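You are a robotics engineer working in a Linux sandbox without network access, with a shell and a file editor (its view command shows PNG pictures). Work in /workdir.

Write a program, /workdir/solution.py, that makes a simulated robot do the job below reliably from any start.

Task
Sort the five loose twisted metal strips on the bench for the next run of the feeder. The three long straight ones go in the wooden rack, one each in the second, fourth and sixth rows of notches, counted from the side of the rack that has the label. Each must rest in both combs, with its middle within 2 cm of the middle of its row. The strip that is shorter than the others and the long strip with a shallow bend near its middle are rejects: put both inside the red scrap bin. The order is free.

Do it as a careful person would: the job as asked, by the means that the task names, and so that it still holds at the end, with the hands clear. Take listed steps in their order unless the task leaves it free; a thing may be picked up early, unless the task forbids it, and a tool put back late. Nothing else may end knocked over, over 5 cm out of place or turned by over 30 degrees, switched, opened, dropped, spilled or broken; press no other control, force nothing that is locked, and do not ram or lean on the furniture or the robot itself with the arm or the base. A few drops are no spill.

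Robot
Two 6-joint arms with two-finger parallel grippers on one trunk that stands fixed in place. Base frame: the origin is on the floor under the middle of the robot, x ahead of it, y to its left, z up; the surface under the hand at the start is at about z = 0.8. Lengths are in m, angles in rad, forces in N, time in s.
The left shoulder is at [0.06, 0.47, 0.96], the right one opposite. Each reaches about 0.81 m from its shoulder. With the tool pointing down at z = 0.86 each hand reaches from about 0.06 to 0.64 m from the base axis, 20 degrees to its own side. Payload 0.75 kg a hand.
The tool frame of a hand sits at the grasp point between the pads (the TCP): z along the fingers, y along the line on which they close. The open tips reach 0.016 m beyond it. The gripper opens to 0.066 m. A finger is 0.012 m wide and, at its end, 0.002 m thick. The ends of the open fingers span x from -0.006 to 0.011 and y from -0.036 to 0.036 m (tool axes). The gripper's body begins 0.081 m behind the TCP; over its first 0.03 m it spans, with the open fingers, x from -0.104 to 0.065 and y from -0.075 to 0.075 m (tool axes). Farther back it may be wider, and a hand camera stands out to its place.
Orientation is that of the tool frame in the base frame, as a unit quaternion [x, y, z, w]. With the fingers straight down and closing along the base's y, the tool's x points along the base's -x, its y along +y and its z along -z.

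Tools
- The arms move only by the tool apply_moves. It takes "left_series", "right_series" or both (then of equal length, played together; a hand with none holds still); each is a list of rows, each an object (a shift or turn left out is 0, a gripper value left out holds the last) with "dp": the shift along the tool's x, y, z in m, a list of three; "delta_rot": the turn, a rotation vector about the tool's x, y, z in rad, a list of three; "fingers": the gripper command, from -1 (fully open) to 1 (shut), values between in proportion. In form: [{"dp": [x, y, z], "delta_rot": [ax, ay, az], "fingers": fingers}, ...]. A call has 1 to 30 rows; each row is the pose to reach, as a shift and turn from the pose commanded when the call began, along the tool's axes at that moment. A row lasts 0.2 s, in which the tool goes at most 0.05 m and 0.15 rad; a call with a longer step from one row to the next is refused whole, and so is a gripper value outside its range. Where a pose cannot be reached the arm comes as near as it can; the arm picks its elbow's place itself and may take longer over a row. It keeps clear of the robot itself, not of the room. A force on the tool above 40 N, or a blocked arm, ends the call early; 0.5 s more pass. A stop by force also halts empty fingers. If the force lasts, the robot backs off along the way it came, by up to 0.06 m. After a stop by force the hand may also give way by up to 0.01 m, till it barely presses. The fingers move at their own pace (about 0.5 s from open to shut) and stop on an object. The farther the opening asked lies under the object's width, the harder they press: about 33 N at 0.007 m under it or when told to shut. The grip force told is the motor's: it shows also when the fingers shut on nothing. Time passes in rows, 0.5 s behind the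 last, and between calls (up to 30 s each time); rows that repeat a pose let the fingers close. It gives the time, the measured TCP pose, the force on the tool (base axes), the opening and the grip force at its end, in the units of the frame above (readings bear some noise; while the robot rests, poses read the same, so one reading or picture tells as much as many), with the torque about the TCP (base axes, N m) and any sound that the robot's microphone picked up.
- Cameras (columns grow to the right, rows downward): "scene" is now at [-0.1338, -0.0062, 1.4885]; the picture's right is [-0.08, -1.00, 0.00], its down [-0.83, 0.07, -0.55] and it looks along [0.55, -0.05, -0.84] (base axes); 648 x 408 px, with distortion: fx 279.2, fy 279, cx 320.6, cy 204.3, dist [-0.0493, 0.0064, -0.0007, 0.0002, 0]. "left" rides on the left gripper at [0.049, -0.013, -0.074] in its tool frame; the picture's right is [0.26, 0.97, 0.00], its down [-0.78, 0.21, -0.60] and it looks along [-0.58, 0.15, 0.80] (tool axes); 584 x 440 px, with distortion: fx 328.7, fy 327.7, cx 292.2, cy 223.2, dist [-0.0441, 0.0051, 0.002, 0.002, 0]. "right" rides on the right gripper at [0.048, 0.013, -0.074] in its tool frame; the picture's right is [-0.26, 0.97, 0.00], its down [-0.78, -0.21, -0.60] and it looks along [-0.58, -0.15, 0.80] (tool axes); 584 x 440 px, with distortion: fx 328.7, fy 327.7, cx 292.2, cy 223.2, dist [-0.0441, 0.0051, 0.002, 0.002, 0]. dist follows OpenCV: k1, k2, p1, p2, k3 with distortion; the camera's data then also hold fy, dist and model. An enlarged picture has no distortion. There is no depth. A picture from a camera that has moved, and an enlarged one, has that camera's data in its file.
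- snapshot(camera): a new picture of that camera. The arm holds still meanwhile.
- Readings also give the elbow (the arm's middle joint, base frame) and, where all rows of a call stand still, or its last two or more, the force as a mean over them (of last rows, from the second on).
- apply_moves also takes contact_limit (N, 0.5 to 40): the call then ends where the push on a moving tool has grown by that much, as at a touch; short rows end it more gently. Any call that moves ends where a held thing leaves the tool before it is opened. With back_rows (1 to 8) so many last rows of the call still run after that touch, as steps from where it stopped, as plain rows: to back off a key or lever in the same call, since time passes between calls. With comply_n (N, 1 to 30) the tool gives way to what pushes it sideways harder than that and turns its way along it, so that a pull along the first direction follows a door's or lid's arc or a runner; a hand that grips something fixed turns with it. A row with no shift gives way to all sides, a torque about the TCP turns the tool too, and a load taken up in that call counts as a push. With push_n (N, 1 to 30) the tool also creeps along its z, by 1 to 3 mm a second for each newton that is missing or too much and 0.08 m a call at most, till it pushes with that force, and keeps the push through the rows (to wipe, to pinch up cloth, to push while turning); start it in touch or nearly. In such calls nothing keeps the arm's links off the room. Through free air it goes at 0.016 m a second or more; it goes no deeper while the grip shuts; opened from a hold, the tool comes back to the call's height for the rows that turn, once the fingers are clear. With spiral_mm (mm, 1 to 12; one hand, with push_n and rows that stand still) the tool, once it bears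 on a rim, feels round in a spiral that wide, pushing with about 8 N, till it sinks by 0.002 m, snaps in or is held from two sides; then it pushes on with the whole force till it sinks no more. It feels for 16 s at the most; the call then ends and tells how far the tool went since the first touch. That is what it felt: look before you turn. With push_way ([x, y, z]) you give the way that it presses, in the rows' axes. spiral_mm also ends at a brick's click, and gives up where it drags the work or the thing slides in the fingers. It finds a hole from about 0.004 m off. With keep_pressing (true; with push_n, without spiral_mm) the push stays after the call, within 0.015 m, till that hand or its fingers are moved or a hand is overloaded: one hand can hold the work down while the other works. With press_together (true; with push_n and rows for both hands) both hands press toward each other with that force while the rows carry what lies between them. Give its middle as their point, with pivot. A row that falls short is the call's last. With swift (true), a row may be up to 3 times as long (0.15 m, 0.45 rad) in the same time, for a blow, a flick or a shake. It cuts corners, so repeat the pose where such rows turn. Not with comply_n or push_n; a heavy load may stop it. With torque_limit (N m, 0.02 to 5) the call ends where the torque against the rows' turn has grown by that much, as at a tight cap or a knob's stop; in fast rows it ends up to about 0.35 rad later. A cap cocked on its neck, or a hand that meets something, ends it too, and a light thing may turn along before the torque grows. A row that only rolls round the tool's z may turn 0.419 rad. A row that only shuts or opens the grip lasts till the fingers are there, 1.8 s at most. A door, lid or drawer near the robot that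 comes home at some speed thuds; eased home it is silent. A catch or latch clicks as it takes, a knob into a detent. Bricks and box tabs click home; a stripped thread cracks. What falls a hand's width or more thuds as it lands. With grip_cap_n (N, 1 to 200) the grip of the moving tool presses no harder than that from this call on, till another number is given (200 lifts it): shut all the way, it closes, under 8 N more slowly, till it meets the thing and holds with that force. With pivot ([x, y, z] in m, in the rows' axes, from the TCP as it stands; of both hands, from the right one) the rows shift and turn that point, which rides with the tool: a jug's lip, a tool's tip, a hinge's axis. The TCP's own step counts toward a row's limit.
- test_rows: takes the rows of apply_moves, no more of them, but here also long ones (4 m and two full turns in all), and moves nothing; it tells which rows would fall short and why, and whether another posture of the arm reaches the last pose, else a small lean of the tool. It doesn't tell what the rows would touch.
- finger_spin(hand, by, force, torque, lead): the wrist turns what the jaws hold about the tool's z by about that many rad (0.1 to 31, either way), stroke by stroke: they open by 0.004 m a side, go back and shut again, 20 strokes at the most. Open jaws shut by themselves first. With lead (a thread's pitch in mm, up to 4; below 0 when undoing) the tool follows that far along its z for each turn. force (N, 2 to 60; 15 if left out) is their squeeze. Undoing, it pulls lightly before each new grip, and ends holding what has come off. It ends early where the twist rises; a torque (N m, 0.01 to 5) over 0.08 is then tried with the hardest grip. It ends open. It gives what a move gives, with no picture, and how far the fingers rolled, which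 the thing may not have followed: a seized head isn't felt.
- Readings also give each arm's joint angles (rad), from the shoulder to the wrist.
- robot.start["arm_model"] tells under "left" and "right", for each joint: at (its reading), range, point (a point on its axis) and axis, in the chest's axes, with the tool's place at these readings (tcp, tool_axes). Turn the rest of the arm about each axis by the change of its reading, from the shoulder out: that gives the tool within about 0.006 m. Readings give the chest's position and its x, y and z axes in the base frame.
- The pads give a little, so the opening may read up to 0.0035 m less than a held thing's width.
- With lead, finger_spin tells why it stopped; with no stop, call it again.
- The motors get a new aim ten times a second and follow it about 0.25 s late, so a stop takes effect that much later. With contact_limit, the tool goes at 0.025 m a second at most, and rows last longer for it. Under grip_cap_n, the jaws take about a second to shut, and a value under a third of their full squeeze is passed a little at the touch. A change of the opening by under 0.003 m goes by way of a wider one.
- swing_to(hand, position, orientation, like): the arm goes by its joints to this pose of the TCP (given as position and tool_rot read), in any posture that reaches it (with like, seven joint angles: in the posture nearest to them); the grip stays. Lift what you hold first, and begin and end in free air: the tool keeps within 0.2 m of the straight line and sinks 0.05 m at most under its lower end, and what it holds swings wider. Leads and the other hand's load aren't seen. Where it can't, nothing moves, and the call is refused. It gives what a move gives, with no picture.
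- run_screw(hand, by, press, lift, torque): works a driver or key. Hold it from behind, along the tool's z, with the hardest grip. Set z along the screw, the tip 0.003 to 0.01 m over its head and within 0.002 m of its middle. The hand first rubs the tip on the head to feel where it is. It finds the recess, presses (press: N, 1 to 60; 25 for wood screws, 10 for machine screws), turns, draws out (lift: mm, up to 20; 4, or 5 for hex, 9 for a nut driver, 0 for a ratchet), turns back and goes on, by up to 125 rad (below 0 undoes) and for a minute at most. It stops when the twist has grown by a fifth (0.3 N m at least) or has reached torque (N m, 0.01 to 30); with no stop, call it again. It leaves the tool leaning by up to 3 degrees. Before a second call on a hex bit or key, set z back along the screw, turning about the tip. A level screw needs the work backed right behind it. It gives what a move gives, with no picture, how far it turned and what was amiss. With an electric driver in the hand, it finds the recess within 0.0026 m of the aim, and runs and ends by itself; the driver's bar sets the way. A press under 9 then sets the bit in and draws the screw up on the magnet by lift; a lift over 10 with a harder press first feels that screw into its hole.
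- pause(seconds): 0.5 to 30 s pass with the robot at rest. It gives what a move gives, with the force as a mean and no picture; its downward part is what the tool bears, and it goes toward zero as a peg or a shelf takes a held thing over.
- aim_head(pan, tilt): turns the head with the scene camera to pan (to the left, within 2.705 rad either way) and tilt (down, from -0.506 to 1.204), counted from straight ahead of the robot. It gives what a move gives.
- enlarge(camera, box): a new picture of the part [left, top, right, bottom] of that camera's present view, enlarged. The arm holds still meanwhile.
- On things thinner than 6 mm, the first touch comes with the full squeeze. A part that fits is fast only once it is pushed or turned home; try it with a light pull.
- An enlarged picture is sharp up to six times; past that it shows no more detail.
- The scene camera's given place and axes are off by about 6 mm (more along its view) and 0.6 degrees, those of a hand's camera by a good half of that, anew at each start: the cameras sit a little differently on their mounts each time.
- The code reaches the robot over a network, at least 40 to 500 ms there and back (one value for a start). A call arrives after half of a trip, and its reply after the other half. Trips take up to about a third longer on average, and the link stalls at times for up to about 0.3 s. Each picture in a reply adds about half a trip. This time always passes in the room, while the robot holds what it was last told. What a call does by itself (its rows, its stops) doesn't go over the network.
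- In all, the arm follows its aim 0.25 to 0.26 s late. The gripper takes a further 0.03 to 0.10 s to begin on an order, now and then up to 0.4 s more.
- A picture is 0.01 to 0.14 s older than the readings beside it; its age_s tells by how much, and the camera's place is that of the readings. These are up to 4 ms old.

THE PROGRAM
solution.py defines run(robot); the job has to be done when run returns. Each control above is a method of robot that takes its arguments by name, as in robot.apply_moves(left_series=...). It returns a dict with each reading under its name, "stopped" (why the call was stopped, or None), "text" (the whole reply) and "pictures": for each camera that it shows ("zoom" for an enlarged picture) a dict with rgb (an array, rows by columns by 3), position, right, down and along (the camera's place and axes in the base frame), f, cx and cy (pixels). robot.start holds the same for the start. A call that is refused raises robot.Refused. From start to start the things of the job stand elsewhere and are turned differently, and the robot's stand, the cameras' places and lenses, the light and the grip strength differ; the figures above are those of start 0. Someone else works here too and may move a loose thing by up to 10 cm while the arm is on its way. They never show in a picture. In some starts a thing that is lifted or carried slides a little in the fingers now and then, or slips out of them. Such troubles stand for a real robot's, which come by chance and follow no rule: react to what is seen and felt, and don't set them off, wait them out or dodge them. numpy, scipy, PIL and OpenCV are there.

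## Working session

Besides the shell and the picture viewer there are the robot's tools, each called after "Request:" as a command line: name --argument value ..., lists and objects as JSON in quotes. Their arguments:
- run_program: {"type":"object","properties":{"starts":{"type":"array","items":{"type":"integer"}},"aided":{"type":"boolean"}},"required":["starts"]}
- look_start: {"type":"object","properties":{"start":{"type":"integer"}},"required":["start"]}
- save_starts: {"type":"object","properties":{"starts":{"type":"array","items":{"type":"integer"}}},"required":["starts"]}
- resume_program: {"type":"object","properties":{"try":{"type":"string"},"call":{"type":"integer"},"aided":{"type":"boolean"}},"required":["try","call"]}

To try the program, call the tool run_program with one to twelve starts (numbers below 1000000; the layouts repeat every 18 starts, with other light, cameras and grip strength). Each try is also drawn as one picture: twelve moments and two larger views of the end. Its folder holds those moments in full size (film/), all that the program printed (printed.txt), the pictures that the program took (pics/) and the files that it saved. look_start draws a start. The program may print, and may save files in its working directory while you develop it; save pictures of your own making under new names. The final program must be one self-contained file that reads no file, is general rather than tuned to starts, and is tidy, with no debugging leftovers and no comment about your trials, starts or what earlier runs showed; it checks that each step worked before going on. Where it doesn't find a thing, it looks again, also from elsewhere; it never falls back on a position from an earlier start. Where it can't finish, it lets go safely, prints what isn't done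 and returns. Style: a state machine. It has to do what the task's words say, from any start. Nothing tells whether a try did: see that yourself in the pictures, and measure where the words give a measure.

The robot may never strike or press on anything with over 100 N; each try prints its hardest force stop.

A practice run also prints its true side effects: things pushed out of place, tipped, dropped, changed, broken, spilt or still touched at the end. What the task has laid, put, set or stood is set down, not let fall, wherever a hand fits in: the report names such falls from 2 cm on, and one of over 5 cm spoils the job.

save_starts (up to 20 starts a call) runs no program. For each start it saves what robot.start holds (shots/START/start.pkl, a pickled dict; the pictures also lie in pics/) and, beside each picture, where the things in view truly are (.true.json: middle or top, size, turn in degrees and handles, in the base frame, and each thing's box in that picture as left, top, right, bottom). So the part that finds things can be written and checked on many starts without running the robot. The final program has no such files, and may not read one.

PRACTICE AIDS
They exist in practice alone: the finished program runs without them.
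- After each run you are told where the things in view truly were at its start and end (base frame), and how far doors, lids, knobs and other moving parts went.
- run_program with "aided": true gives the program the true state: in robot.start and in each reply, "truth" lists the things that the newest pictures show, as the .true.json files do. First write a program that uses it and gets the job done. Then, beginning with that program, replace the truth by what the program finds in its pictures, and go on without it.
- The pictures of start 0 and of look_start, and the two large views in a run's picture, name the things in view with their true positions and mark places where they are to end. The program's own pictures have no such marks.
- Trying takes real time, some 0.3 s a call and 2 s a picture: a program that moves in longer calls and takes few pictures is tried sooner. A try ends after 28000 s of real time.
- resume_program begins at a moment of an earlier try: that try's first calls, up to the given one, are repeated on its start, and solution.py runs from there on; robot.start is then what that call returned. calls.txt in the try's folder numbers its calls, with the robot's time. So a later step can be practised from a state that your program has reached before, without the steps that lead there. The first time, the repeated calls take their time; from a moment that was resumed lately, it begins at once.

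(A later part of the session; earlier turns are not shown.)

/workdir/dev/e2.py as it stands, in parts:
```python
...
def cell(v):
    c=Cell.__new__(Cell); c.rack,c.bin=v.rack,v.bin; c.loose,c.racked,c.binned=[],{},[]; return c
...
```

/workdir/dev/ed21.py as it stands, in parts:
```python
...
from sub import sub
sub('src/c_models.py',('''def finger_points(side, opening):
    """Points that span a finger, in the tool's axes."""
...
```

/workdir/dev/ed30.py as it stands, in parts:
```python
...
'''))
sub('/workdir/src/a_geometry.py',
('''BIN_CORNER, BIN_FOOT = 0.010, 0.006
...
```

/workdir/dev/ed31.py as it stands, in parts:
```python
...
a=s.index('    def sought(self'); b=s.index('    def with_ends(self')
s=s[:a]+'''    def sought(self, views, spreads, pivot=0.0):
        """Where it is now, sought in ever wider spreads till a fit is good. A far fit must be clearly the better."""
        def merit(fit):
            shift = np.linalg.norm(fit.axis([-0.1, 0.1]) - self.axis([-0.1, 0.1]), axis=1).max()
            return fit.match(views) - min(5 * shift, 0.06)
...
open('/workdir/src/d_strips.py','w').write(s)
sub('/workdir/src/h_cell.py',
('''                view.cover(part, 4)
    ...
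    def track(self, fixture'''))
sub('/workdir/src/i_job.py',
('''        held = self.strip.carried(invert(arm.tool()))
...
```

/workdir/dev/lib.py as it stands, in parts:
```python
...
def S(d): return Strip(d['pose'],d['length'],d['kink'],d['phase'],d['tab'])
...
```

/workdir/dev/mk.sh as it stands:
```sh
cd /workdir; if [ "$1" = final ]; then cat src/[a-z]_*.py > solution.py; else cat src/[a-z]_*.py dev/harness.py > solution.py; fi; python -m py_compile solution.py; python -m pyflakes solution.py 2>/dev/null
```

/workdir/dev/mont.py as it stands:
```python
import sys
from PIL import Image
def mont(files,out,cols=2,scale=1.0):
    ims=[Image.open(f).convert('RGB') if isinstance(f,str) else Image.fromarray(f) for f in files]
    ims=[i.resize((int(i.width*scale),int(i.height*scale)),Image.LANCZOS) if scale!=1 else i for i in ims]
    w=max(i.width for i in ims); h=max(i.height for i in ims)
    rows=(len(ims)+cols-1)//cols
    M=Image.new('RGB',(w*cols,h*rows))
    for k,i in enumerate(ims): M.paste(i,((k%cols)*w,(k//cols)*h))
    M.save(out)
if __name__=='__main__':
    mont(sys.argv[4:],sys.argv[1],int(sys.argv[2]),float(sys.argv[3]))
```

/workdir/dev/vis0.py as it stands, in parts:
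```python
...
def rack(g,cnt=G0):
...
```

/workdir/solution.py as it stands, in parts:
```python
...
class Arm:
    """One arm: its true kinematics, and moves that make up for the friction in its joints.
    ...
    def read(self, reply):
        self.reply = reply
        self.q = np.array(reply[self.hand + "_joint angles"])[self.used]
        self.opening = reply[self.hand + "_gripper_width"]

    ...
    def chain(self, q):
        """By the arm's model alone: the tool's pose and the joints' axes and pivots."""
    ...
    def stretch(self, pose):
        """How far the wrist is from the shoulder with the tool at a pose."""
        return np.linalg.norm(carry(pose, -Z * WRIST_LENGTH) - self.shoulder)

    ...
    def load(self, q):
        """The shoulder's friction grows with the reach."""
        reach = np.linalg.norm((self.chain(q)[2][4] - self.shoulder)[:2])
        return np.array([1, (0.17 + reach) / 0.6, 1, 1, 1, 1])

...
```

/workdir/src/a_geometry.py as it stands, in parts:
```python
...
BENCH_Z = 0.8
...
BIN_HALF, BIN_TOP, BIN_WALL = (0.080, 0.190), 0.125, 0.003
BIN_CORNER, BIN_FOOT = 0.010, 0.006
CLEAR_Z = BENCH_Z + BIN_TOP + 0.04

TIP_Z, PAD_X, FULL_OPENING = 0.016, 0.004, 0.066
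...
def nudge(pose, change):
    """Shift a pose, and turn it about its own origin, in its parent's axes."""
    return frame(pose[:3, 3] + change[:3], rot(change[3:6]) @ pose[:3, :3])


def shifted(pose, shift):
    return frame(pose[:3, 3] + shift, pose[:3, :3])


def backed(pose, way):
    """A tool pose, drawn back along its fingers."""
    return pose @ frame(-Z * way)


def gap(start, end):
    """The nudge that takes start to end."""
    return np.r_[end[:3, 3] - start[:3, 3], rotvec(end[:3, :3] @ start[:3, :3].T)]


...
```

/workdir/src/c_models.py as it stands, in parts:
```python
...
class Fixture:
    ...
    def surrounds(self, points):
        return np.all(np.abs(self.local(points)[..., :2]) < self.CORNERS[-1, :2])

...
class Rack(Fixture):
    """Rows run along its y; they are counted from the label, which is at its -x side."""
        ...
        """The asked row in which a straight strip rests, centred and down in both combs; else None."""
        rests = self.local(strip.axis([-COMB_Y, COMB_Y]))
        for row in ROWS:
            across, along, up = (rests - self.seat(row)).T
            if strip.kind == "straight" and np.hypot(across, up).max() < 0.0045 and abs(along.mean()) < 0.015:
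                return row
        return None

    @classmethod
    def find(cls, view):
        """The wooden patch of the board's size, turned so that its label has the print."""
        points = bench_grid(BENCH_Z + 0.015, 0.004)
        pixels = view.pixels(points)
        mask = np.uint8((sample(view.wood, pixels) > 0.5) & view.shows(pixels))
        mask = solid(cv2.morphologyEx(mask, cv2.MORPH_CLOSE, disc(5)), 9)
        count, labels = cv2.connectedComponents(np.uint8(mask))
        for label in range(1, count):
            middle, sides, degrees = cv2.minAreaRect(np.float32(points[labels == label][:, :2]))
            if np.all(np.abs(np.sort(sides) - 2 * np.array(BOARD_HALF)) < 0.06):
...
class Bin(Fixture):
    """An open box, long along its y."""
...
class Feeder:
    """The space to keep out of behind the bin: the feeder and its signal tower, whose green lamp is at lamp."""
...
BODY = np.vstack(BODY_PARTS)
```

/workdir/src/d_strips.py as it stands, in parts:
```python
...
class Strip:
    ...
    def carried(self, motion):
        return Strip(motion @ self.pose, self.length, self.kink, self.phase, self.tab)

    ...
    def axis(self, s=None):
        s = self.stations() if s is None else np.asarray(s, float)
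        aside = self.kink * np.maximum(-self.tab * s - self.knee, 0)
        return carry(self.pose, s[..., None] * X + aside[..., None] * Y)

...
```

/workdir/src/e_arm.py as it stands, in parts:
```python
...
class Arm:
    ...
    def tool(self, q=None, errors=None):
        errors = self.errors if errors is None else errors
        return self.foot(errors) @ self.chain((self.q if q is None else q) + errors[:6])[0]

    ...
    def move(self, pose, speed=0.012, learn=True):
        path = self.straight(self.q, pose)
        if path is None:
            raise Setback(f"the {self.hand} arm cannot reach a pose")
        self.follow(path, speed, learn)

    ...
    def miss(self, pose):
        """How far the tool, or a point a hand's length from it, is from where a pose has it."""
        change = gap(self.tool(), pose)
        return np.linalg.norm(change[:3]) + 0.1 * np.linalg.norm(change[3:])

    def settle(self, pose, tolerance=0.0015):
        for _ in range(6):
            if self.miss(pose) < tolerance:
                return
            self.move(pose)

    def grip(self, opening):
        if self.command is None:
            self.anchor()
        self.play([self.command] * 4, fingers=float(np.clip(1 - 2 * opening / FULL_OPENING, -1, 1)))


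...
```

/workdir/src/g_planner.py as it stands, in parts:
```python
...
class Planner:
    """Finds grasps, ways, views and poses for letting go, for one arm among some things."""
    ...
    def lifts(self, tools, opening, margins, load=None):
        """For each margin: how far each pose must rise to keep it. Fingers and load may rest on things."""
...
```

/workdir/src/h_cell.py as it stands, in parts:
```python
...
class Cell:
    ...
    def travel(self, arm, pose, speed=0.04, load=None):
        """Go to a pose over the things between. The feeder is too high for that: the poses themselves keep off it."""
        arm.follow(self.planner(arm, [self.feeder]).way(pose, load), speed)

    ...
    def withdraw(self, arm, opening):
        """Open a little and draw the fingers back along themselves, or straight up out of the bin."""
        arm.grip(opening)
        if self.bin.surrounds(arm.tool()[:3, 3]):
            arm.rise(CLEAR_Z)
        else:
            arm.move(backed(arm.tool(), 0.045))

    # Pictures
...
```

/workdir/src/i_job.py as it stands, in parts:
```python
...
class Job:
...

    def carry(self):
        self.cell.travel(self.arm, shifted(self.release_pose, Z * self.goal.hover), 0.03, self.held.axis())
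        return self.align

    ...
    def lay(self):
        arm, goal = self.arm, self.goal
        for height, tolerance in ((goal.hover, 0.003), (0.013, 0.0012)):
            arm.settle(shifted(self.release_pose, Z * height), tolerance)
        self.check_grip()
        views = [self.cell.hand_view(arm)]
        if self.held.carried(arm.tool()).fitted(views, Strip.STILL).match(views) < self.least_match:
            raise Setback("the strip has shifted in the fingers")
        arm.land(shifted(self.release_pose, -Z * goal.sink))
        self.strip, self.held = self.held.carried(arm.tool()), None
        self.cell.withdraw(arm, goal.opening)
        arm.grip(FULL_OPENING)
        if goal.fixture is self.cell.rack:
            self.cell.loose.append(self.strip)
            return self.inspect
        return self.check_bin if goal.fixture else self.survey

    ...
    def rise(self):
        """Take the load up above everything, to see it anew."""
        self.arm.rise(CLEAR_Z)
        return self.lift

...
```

```bash
cd /workdir; cp bak/sol_final_a.py solution.py; cat > dev/f1.py <<'EOF'
import pickle,sys,glob,numpy as np
sys.path.insert(0,'/workdir')
import solution as S
np.set_printoptions(linewidth=200,suppress=True,precision=2)
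class R: pass
rows=[]
for d in sys.argv[1:]:
    log=pickle.load(open(d+'/log.pkl','rb')); r=R(); r.start=log[0][2]
    arms={h:S.Arm(r,h) for h in('left','right')}; state=None
    for i,(n,kw,rep) in enumerate(log):
        if n=='note': state=kw[1]
        if n!='apply_moves': continue
        h='left' if 'left_series' in kw else 'right'; a=arms[h]; a.read(rep); T=a.chain(a.q)[0]
        rows.append((d[5:],i,h,state,a.stretch(T),np.linalg.norm(rep[h+'_force']),np.array(rep[h+'_force']),a.q.copy(),T[:3,3],bool(rep['stopped'])))
pickle.dump(rows,open('/tmp/frows.pkl','wb'))
sp=np.array([r[4] for r in rows]); F=np.array([r[5] for r in rows])
for lo in np.arange(0.40,0.61,0.01):
    m=(sp>=lo)&(sp<lo+0.01)
    if m.any(): print(f'{lo:.2f} n{m.sum()} median {np.median(F[m]):.1f} p90 {np.percentile(F[m],90):.1f} max {F[m].max():.1f}')
for r in sorted(rows,key=lambda r:-r[5])[:25]: print(r[0],r[1],r[2],r[3],f'{r[4]:.3f} {r[5]:.0f}',r[6],r[7],r[8],r[9])
EOF
python dev/f1.py runs/019_* runs/020_* runs/021_* runs/023_*
```

```text
0.40 n101 median 8.4 p90 14.4 max 16.7
0.41 n87 median 7.4 p90 15.1 max 17.1
0.42 n109 median 8.7 p90 15.7 max 19.5
0.43 n75 median 7.2 p90 11.5 max 16.7
0.44 n82 median 9.3 p90 16.9 max 18.9
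0.45 n371 median 13.0 p90 15.6 max 18.7
0.46 n184 median 12.8 p90 16.0 max 20.0
0.47 n150 median 12.6 p90 19.1 max 22.0
0.48 n372 median 10.0 p90 20.2 max 24.7
0.49 n469 median 10.5 p90 20.9 max 25.3
0.50 n219 median 11.8 p90 20.3 max 25.1
0.51 n153 median 12.9 p90 21.8 max 25.0
0.52 n178 median 9.9 p90 22.9 max 26.9
0.53 n163 median 9.4 p90 23.4 max 27.5
0.54 n217 median 10.0 p90 25.3 max 28.2
0.55 n123 median 14.2 p90 27.4 max 32.9
0.56 n73 median 15.5 p90 28.3 max 34.4
0.57 n74 median 14.0 p90 32.2 max 37.1
0.58 n22 median 30.7 p90 36.4 max 39.8
023_start126849 166 left align 0.581 40 [ 35.  -18.3   4.6] [ 0.5   0.76  0.77  0.28  1.03 -1.02] [0.61 0.11 0.99] False
023_start126849 112 left align 0.585 37 [-30.3  20.1  -8.1] [ 0.55  0.8   0.72 -0.27  1.26 -0.92] [0.62 0.18 0.97] False
019_start304929 148 left align 0.579 37 [ 30.3 -21.1   3.6] [ 0.58  0.79  0.8  -0.23  0.91 -1.12] [0.64 0.13 0.97] False
019_start738399 171 left align 0.574 37 [ 31.8 -17.6   4.2] [ 0.5   0.71  0.85  0.07  1.07 -0.98] [0.61 0.15 0.98] False
019_start772768 168 left align 0.581 37 [ 31.9 -16.9   5.4] [0.49 0.75 0.77 0.09 1.18 2.12] [0.61 0.16 0.97] False
023_start126849 159 left lift 0.584 36 [-31.   15.4  -9. ] [ 0.5   0.78  0.73  0.27  1.05 -1.03] [0.62 0.11 0.99] False
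023_start126849 123 left lay 0.583 35 [-28.8  18.7  -7.1] [ 0.55  0.79  0.75 -0.27  1.23 -0.9 ] [0.62 0.18 0.96] False
019_start304929 155 left align 0.585 35 [-30.1  16.   -7.8] [ 0.51  0.81  0.72 -0.12  1.05 -1.25] [0.65 0.17 0.97] False
023_start126849 125 left lay 0.568 34 [ 29.8 -15.9   6.3] [0.47 0.62 0.9  0.06 1.18 0.52] [0.6  0.18 1.  ] False
019_start304929 141 left align 0.583 34 [-29.   16.1  -8.1] [ 0.51  0.8   0.75 -0.13  1.03 -1.25] [0.65 0.17 0.97] False
020_start941634 162 left align 0.573 34 [ 26.2 -20.7   4.2] [ 0.64  0.69  0.86 -0.1   1.18 -0.72] [0.57 0.12 0.98] False
020_start772768 175 left align 0.568 33 [ 29.4 -14.6   6.3] [ 0.42  0.66  0.91  0.11  1.14 -1.11] [0.61 0.2  0.98] False
019_start552884 169 left align 0.571 33 [ 26.5 -19.    5.9] [ 0.64  0.67  0.88 -0.22  1.3  -0.86] [0.56 0.15 0.98] False
019_start738399 164 left lift 0.577 33 [-28.   15.5  -8.4] [ 0.52  0.73  0.81  0.01  1.11 -0.98] [0.61 0.15 0.97] False
023_start126849 116 left align 0.556 33 [ 27.6 -17.1  -5.3] [ 0.55  0.87  1.01 -0.33  0.9  -0.8 ] [0.62 0.19 0.83] False
023_start126849 105 left lift 0.581 33 [-28.1  15.9  -6.1] [ 0.55  0.78  0.77 -0.27  1.22 -0.93] [0.62 0.19 0.96] False
019_start878650 167 left align 0.582 33 [ 27.6 -17.3   3.4] [ 0.54  0.75  0.76 -0.01  1.16 -0.96] [0.61 0.14 0.98] False
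020_start941634 163 left align 0.571 33 [ 25.8 -19.5   5.1] [ 0.64  0.68  0.87 -0.11  1.16 -0.72] [0.57 0.12 0.98] False
019_start426545 175 left lay 0.583 33 [ 24.7 -21.1   3.9] [ 0.7   0.77  0.75 -0.14  1.08 -0.62] [0.57 0.06 0.98] False
019_start772768 117 left align 0.575 33 [-27.5  15.7  -8.2] [ 0.51  0.73  0.83 -0.21  1.18 -0.96] [0.62 0.2  0.97] False
020_start270005 173 left align 0.558 32 [ 26.3 -18.5   4.1] [ 0.58  0.62  0.99  0.01  1.04 -0.96] [0.57 0.13 0.98] False
019_start304929 113 left align 0.580 32 [-27.3  15.7  -6.7] [ 0.51  0.78  0.79 -0.14  0.99 -1.24] [0.65 0.17 0.97] False
019_start738399 105 left lift 0.572 32 [-27.6  14.8  -7.3] [ 0.52  0.73  0.86 -0.    1.03 -1.04] [0.62 0.15 0.96] False
020_start772768 168 left lift 0.571 31 [-28.4  11.4  -7.3] [ 0.42  0.68  0.88  0.1   1.16 -1.11] [0.62 0.2  0.98] False
019_start876409 171 left align 0.571 31 [ 26.8 -16.1   2.4] [ 0.53  0.7   0.88 -0.03  0.99 -1.01] [0.62 0.15 0.98] False
```

```bash
cd /workdir; grep -l "BinGoal" dev/*.py | xargs ls -lt | head; cat dev/lib.py | head -60; f=$(grep -l "BinGoal" dev/*.py | xargs ls -t | grep -v "^dev/ed" | head -1); echo $f; cat $f
```

```text
-rw-r--r-- 1 agent agent 6105 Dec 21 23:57 dev/ed30.py
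-rw-r--r-- 1 agent agent 1390 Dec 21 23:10 dev/p1c.py
-rw-r--r-- 1 agent agent 1389 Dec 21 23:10 dev/p1b.py
-rw-r--r-- 1 agent agent 1389 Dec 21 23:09 dev/p1.py
-rw-r--r-- 1 agent agent 1097 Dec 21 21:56 dev/k6.py
-rw-r--r-- 1 agent agent 4832 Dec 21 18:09 dev/ex5.py
-rw-r--r-- 1 agent agent  487 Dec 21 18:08 dev/p2.py
import glob,pickle,sys
sys.path.insert(0,'/workdir/dev')
from mont import mont
for _f in sorted(glob.glob('/workdir/src/[a-y]_*.py')): exec(compile(open(_f).read(),_f,'exec'))
np.set_printoptions(linewidth=200,suppress=True,precision=3)
def campose(p): return frame(p['position'],square(np.column_stack([p['right'],p['down'],p['along']])))
def toolpose(r,h): return frame(r[h+'_position'],Rotation.from_quat(r[h+'_tool_rot']).as_matrix())
def draw(fit,k=0,base=None):
    o=fit.outlines[k]; im=(o.view.rgb if base is None else np.dstack([base]*3)).clip(0,255).astype(np.uint8).copy()
    off,w,s,_=o.match(fit.x,2)
    for q,a,b in zip(o.project(fit.x)[0],w,s):
        if o.view.shows(q): cv2.circle(im,tuple(np.int32(q*16)),14,(255,0,0) if a>.3 else (0,0,255) if b else (0,160,0),-1,cv2.LINE_AA,4)
    return im
def load(run):
    return pickle.load(open(glob.glob(f'/workdir/runs/{run}/log.pkl' if '_' in run else f'/workdir/runs/{run}*/log.pkl')[0],'rb'))
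def overlay(view,strip,im=None,col=(255,0,0)):
    im=view.rgb.clip(0,255).astype(np.uint8).copy() if im is None else im
    s=strip.stations(0.001)
    for side in(-1,1):
        q=view.pixels(strip.axis(s)+side*strip.across(s)*STRIP_RADIUS)
        cv2.polylines(im,[np.int32(q*16)],False,col,1,cv2.LINE_AA,4)
    return im
import json,time
class FakeRobot:
    def __init__(s,n): s.start=pickle.load(open(f'/workdir/shots/{n}/start.pkl','rb'))
def true_things(T):
    strips=[]; rack=bin_=None
    for t in T:
        n=t['name']
        if 'twisted' in n:
            a=np.radians(t['yaw']); d=np.array([np.cos(a),np.sin(a),0]); c=np.array(t['centre'])
            strips.append(Strip(lying(c-d,c+d),SHORT if 'short' in n else LONG,0.14 if 'bent' in n else 0,np.pi/2+TWIST*(0.145 if 'short' not in n else 0.115),-1))
        if n=='red scrap bin': bin_=Bin((*t['centre'][:2],np.radians(t['yaw'])))
        if n=='fourth rack groove': rack=Rack((t['top'][0]-0.015,t['top'][1],0))
    return rack,bin_,strips
def true_layout(n): return true_things(json.load(open(f'/workdir/shots/{n}/pics/000_scene.true.json'))['things'])
def views(run,tags=None):
    log=load(run); out=[]; w={}
    for i,(n,k,r) in enumerate(log):
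        for h in('left','right'):
            if h+'_gripper_width' in r: w[h]=r[h+'_gripper_width']
        if n=='note' and k[0]=='view' and (tags is None or k[1] in tags):
            j=max(j for j in range(i) if log[j][2].get('pictures')); (cam,p),=log[j][2]['pictures'].items()
            if k[4].size!=(p['rgb'].shape[0]*p['rgb'].shape[1]+7)//8: continue
            v=View(p,k[2],k[3]); v.covered=np.unpackbits(k[4])[:v.covered.size].reshape(v.covered.shape)>0
            v.tag,v.tool,v.rack,v.bin,v.extra,v.cam,v.index,v.opening=k[1],k[5],Rack(k[6]),Bin(k[7]),k[8],cam,i,w.get(cam); out.append(v)
    return out
def shade(v):
    im=v.rgb.clip(0,255).astype(np.uint8).copy(); im[v.covered]=im[v.covered]//2+np.uint8([0,0,60]); return im
def S(d): return Strip(d['pose'],d['length'],d['kink'],d['phase'],d['tab'])
def desc(s):
    a=s.pose[:3,0]*np.sign(s.pose[1,0])
    return f"{s.kind[:3]}({s.middle[0]*1e3:.0f},{s.middle[1]*1e3:.0f},{s.middle[2]*1e3:.0f} y{np.degrees(np.arctan2(a[1],a[0])):.1f} p{np.degrees(a[2]):.0f} k{s.kink*1e3:.1f} t{s.tab*np.sign(s.pose[1,0]):.0f})"
dev/p1c.py
exec(open('/workdir/dev/lib.py').read())
def plan(n,only='bin'):
    rb=FakeRobot(n); rack,bin_,S=true_layout(n); L=Arm(rb,'left'); R=Arm(rb,'right')
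    rows=list(ROWS); o=[]
    for s in sorted(S,key=lambda s:(list(KINDS).index(s.kind),-s.middle[0])):
        if only=='bin' and s.kind=='straight': continue
        S.remove(s); t0=time.time()
        goal=RowGoal(rack,rows.pop(0)) if s.kind=='straight' else BinGoal(bin_)
        P=Planner(R if s.kind=='straight' else L,[rack,bin_,Feeder(np.r_[rack.place[:2]+(.078,.606),0])]+S)
        g=P.grasp(s,goal,lambda t:0)
        if g is None: o.append(f'{s.kind} none'); continue
        t,tc=P.release(s,g,goal); dt=time.time()-t0
        s2=s.carried(t@invert(g)); fall=s2.middle[2]-.812; low=s2.axis()[:,2].min()-.812
        m=lambda t,o:[int(1e3*a) for a,l in zip(P.MARGINS,P.lifts(t[None],o,P.MARGINS)[:,0]) if l<1e-4][:1]
        o.append(f"{s.kind[:2]} st{(s.middle-g[:3,3])@s.pose[:3,0]*1e3:4.0f} c{tc:3.0f} lean{np.int32(np.degrees(t[:2,2]))} m{m(t,goal.opening)} fall {fall*1e3:2.0f}/{low*1e3:2.0f} x{goal.fixture.local(s2.middle)[0]*1e3:3.0f} str{P.arm.stretch(frame(Z*goal.hover)@t):.2f}")
        if s.kind!='straight': s2=Strip(shifted(s2.level,Z*(.812-s2.middle[2])),s2.length,s2.kink,0,s2.tab)
        S.append(s2)
    print(n,' | '.join(o))
if __name__=='__main__':
    for n in map(int,sys.argv[2:]): plan(n,sys.argv[1])
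```

```bash
cd /workdir; for d in runs/019_start* runs/020_start* runs/023_start*; do n=${d##*start}; echo "$n L$((n%18)) $(grep -h 'align' $d/trace.txt | grep 'sho(\|ben(' | sed -e 's/.* \(sho\|ben\)(\([0-9-]*\),\([0-9-]*\),.*rel/\1 \2 \3/' | tr '\n' '|')"; done
```

```text
304929 L9 sho 644 122 lean[30 -8] z818 |sho 650 151 lean[34 -8] z817 |sho 641 113 lean[29 -7] z817 |sho 650 153 lean[34 -8] z818 |sho 641 114 lean[29 -7] z817 |sho 651 152 lean[33 -8] z817 |sho 642 112 lean[29 -7] z817 |sho 650 151 lean[29 -7] z817 |ben 641 121 lean[ 25 -22] z835 |
37813 L13 sho 570 111 lean[27  0] z823 |ben 563 79 lean[ 21 -18] z837 |
426545 L17 sho 584 89 lean[ 27 -12] z829 |ben 587 62 lean[ 24 -11] z832 |
552884 L14 sho 574 169 lean[26  0] z823 |ben 558 135 lean[21  0] z831 |
628860 L12 sho 581 201 lean[27  0] z824 |ben 573 172 lean[20  0] z830 |
738399 L3 sho 625 106 lean[ 26 -14] z829 |ben 620 80 lean[ 24 -17] z831 |
772768 L10 sho 618 168 lean[27  0] z823 |ben 614 117 lean[ 22 -14] z833 |
818086 L4 sho 569 113 lean[26  0] z820 |ben 573 80 lean[ 22 -18] z836 |
876409 L7 sho 621 160 lean[26  0] z824 |ben 624 127 lean[ 27 -15] z835 |
878650 L16 sho 622 107 lean[31  0] z818 |ben 613 78 lean[ 21 -14] z831 |
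918969 L15 sho 568 134 lean[26  0] z824 |sho 570 175 lean[26  0] z824 |ben 564 151 lean[15  0] z831 |
941634 L0 sho 574 109 lean[27  3] z818 |ben 574 81 lean[ 22 -10] z835 |
180002 L2 sho 574 258 lean[27  3] z822 |ben 569 225 lean[19  1] z830 |
270005 L5 sho 574 134 lean[26  0] z824 |ben 573 95 lean[ 23 -14] z831 |
426545 L17 sho 582 90 lean[ 28 -11] z828 |ben 586 61 lean[ 29 -11] z834 |
772768 L10 sho 617 164 lean[27  0] z823 |ben 614 137 lean[ 21 -13] z831 |
90001 L1 sho 562 132 lean[26  4] z823 |ben 564 107 lean[15 -2] z833 |
941634 L0 sho 575 111 lean[26  4] z817 |ben 577 80 lean[ 23 -10] z831 |
126849 L3 sho 620 109 lean[26  0] z820 |ben 620 75 lean[ 22 -27] z844 |
634678 L16 sho 622 110 lean[27  0] z823 |ben 618 79 lean[ 23 -28] z838 |
```

```bash
cd /workdir; cat > dev/ed40.py <<'EOF'
def sub(f,a,b):
    s=open(f).read(); assert s.count(a)==1,(f,a,s.count(a)); open(f,'w').write(s.replace(a,b))
sub('src/a_geometry.py','CLEAR_Z = BENCH_Z + BIN_TOP + 0.04\n','CLEAR_Z = BENCH_Z + BIN_TOP + 0.045\n')
sub('src/c_models.py','''    @classmethod
    def find(cls, view):
        """The place whose silhouette''','''    def way_out(self, tool):
        """Two poses that take a tool out: up till its body is over the rim, then on up and toward the robot.

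        That spares a stretched arm, whose joints' friction reads as a large force.
        """
        away = self.pose[:3, 0] * np.sign(self.pose[0, 0])
        room = np.clip((tool[:3, 3] - self.pose[:3, 3]) @ away + 0.02, 0, 0.03)
        rise = max(CLEAR_Z - tool[2, 3], 0)
        upright = np.clip(BENCH_Z + BIN_TOP + 0.02 - carry(tool, BODY)[:, 2].min(), 0, rise)
        return [shifted(tool, Z * upright), shifted(tool, Z * rise - away * room)]

    @classmethod
    def find(cls, view):
        """The place whose silhouette''')
sub('src/h_cell.py','''        """Open a little and draw the fingers back along themselves, or straight up out of the bin."""
        arm.grip(opening)
        if self.bin.surrounds(arm.tool()[:3, 3]):
            arm.rise(CLEAR_Z)
        else:
            arm.move(backed(arm.tool(), 0.045))
''','''        """Open a little and draw the fingers back along themselves, or up out of the bin."""
        arm.grip(opening)
        if self.bin.surrounds(arm.tool()[:3, 3]):
            self.climb(arm)
        else:
            arm.move(backed(arm.tool(), 0.045))

    def climb(self, arm):
        """Go up above everything."""
        if self.bin.surrounds(arm.tool()[:3, 3]):
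            for pose in self.bin.way_out(arm.tool()):
                if arm.miss(pose) > 0.003:
                    arm.move(pose)
        else:
            arm.rise(CLEAR_Z)
''')
sub('src/i_job.py','''    def carry(self):
        self.cell.travel(self.arm, shifted(self.release_pose, Z * self.goal.hover), 0.03, self.held.axis())
''','''    def way_in(self):
        """The poses by which the hand comes down to its goal."""
        if self.goal.fixture is self.cell.bin:
            return self.cell.bin.way_out(self.release_pose)[::-1]
        return [shifted(self.release_pose, Z * self.goal.hover)]

    def carry(self):
        self.cell.travel(self.arm, self.way_in()[0], 0.03, self.held.axis())
''')
sub('src/i_job.py','''        for height, tolerance in ((goal.hover, 0.003), (0.013, 0.0012)):
            arm.settle(shifted(self.release_pose, Z * height), tolerance)
''','''        for pose in self.way_in():
            arm.settle(pose, 0.003)
        arm.settle(shifted(self.release_pose, Z * 0.013), 0.0012)
''')
sub('src/i_job.py','''        self.arm.rise(CLEAR_Z)
        return self.lift''','''        self.cell.climb(self.arm)
        return self.lift''')
EOF
python dev/ed40.py; cat > dev/f2.py <<'EOF'
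exec(open('/workdir/dev/lib.py').read())
import os
for d in sorted(sum((glob.glob(f'/workdir/runs/{r}_*') for r in sys.argv[1:]),[])):
    run=os.path.basename(d); log=load(run)
    class Rb: start=log[0][2]
    for n,k,r in log:
        if n=='note' and k[1]=='lay' and k[5] is not None:
            b=Bin(k[7]); rack=Rack(k[6]); rel=shifted(k[5],-Z*.013)
            if not b.surrounds(rel[:3,3]): continue
            L=Arm(Rb,'left'); P=Planner(L,[rack,b,Feeder(np.r_[rack.place[:2]+(.078,.606),0])]); held=S(k[8]['held'])
            knee,top=b.way_out(rel); old=shifted(rel,Z*.14)
            def margin(a,c,load):
                T=np.array([nudge(a,gap(a,c)*t) for t in np.linspace(0,1,25)]); M=np.arange(.004,.031,.002)
                ok=P.lifts(T,0.026,M,load).max(1)<1e-4
                return int(1e3*M[ok].max()) if ok.any() else 0
            print(run[4:],f'rel {L.stretch(rel):.3f} old {L.stretch(old):.3f} | knee +{(knee-rel)[2,3]*1e3:.0f} {L.stretch(knee):.3f} top dx{(top-rel)[0,3]*1e3:.0f} {L.stretch(top):.3f} | margin old {margin(rel,old,None)} upper-old {margin(knee,old,None)} slant {margin(knee,top,None)} with load {margin(knee,old,held.axis())} {margin(knee,top,held.axis())} bottom {(held.carried(top).axis()[:,2].min()-.009-.925)*1e3:.0f}')
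EOF
python dev/f2.py 019 020 021 023
```

```text
start304929 rel 0.561 old 0.586 | knee +91 0.573 top dx-29 0.560 | margin old 4 upper-old 4 slant 4 with load 4 4 bottom 28
start304929 rel 0.550 old 0.577 | knee +87 0.563 top dx-29 0.547 | margin old 0 upper-old 12 slant 12 with load 8 6 bottom 21
start37813 rel 0.529 old 0.559 | knee +81 0.542 top dx-30 0.538 | margin old 6 upper-old 12 slant 12 with load 8 8 bottom 28
start37813 rel 0.529 old 0.563 | knee +71 0.542 top dx-30 0.535 | margin old 6 upper-old 16 slant 16 with load 10 10 bottom 26
start426545 rel 0.522 old 0.553 | knee +78 0.535 top dx-30 0.528 | margin old 4 upper-old 4 slant 4 with load 4 4 bottom 27
start426545 rel 0.558 old 0.590 | knee +70 0.570 top dx-30 0.564 | margin old 8 upper-old 12 slant 12 with load 10 8 bottom 20
start552884 rel 0.520 old 0.551 | knee +76 0.533 top dx-30 0.529 | margin old 8 upper-old 8 slant 8 with load 8 8 bottom 29
start552884 rel 0.533 old 0.567 | knee +58 0.543 top dx-30 0.542 | margin old 6 upper-old 16 slant 16 with load 10 10 bottom 27
start628860 rel 0.510 old 0.540 | knee +81 0.523 top dx-30 0.518 | margin old 6 upper-old 8 slant 8 with load 8 8 bottom 30
start628860 rel 0.526 old 0.561 | knee +57 0.536 top dx-30 0.534 | margin old 8 upper-old 12 slant 12 with load 8 8 bottom 29
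start738399 rel 0.543 old 0.572 | knee +82 0.556 top dx-30 0.546 | margin old 4 upper-old 8 slant 8 with load 8 8 bottom 28
start738399 rel 0.542 old 0.573 | knee +76 0.555 top dx-30 0.544 | margin old 4 upper-old 16 slant 16 with load 4 4 bottom 24
start772768 rel 0.538 old 0.567 | knee +79 0.550 top dx-30 0.543 | margin old 8 upper-old 8 slant 8 with load 8 8 bottom 28
start772768 rel 0.542 old 0.574 | knee +66 0.553 top dx-30 0.546 | margin old 6 upper-old 16 slant 16 with load 10 10 bottom 28
start818086 rel 0.526 old 0.556 | knee +79 0.539 top dx-30 0.535 | margin old 6 upper-old 8 slant 8 with load 8 8 bottom 28
start818086 rel 0.528 old 0.562 | knee +72 0.541 top dx-30 0.533 | margin old 6 upper-old 12 slant 12 with load 10 10 bottom 22
start876409 rel 0.540 old 0.570 | knee +77 0.553 top dx-30 0.545 | margin old 8 upper-old 8 slant 8 with load 8 8 bottom 29
start876409 rel 0.543 old 0.574 | knee +75 0.556 top dx-30 0.545 | margin old 4 upper-old 4 slant 4 with load 4 4 bottom 21
start878650 rel 0.533 old 0.559 | knee +94 0.547 top dx-30 0.537 | margin old 4 upper-old 4 slant 4 with load 4 4 bottom 29
start878650 rel 0.552 old 0.584 | knee +68 0.564 top dx-30 0.556 | margin old 8 upper-old 12 slant 12 with load 4 4 bottom 25
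start918969 rel 0.509 old 0.540 | knee +78 0.522 top dx-30 0.517 | margin old 6 upper-old 8 slant 8 with load 8 8 bottom 29
start918969 rel 0.541 old 0.578 | knee +45 0.549 top dx-30 0.550 | margin old 10 upper-old 12 slant 12 with load 10 10 bottom 25
start941634 rel 0.533 old 0.561 | knee +86 0.546 top dx-30 0.545 | margin old 0 upper-old 8 slant 8 with load 8 8 bottom 28
start941634 rel 0.544 old 0.578 | knee +64 0.555 top dx-30 0.554 | margin old 8 upper-old 12 slant 12 with load 4 4 bottom 26
start180002 rel 0.473 old 0.506 | knee +79 0.487 top dx-30 0.483 | margin old 8 upper-old 8 slant 8 with load 8 8 bottom 28
start180002 rel 0.517 old 0.553 | knee +53 0.527 top dx-30 0.527 | margin old 8 upper-old 12 slant 12 with load 8 8 bottom 25
start270005 rel 0.536 old 0.565 | knee +79 0.548 top dx-30 0.544 | margin old 6 upper-old 8 slant 8 with load 8 8 bottom 29
start270005 rel 0.521 old 0.554 | knee +71 0.533 top dx-30 0.527 | margin old 6 upper-old 12 slant 12 with load 6 6 bottom 27
start426545 rel 0.519 old 0.550 | knee +79 0.532 top dx-30 0.525 | margin old 6 upper-old 8 slant 8 with load 6 6 bottom 23
start426545 rel 0.549 old 0.579 | knee +73 0.560 top dx-30 0.553 | margin old 4 upper-old 4 slant 4 with load 4 4 bottom 18
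start772768 rel 0.535 old 0.564 | knee +82 0.548 top dx-30 0.541 | margin old 6 upper-old 12 slant 12 with load 8 8 bottom 29
start772768 rel 0.526 old 0.560 | knee +69 0.539 top dx-30 0.531 | margin old 6 upper-old 16 slant 16 with load 8 8 bottom 27
start90001 rel 0.545 old 0.575 | knee +76 0.557 top dx-30 0.557 | margin old 8 upper-old 8 slant 8 with load 8 8 bottom 29
start90001 rel 0.527 old 0.565 | knee +49 0.536 top dx-30 0.539 | margin old 8 upper-old 12 slant 12 with load 10 8 bottom 20
start941634 rel 0.534 old 0.562 | knee +85 0.547 top dx-30 0.546 | margin old 6 upper-old 8 slant 8 with load 8 8 bottom 28
start941634 rel 0.536 old 0.569 | knee +70 0.548 top dx-30 0.546 | margin old 4 upper-old 16 slant 16 with load 6 4 bottom 25
start11 rel 0.517 old 0.548 | knee +77 0.530 top dx-30 0.526 | margin old 8 upper-old 8 slant 8 with load 8 8 bottom 30
start11 rel 0.541 old 0.574 | knee +65 0.552 top dx-30 0.548 | margin old 6 upper-old 8 slant 8 with load 8 8 bottom 21
start6 rel 0.540 old 0.574 | knee +57 0.550 top dx-30 0.549 | margin old 8 upper-old 12 slant 12 with load 10 10 bottom 22
start6 rel 0.533 old 0.571 | knee +38 0.540 top dx0 0.565 | margin old 8 upper-old 8 slant 8 with load 8 8 bottom 18
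start8 rel 0.492 old 0.523 | knee +84 0.506 top dx-30 0.500 | margin old 6 upper-old 8 slant 8 with load 8 8 bottom 27
start126849 rel 0.552 old 0.580 | knee +81 0.564 top dx-30 0.557 | margin old 6 upper-old 8 slant 8 with load 8 8 bottom 29
start126849 rel 0.545 old 0.576 | knee +78 0.558 top dx-30 0.542 | margin old 4 upper-old 16 slant 16 with load 8 8 bottom 24
start634678 rel 0.550 old 0.579 | knee +79 0.562 top dx-30 0.555 | margin old 8 upper-old 8 slant 8 with load 8 8 bottom 29
start634678 rel 0.541 old 0.570 | knee +86 0.555 top dx-30 0.539 | margin old 0 upper-old 16 slant 16 with load 4 4 bottom 23
```

```bash
cd /workdir; sh dev/mk.sh; awk 'length>120' src/*.py; python -c "
print([n*18+l for n,l in ((11111,3),(22222,16),(33333,9),(44444,3),(12345,16),(23456,17),(34567,7))])"
```

```text
[200001, 400012, 600003, 799995, 222226, 422225, 622213]
```

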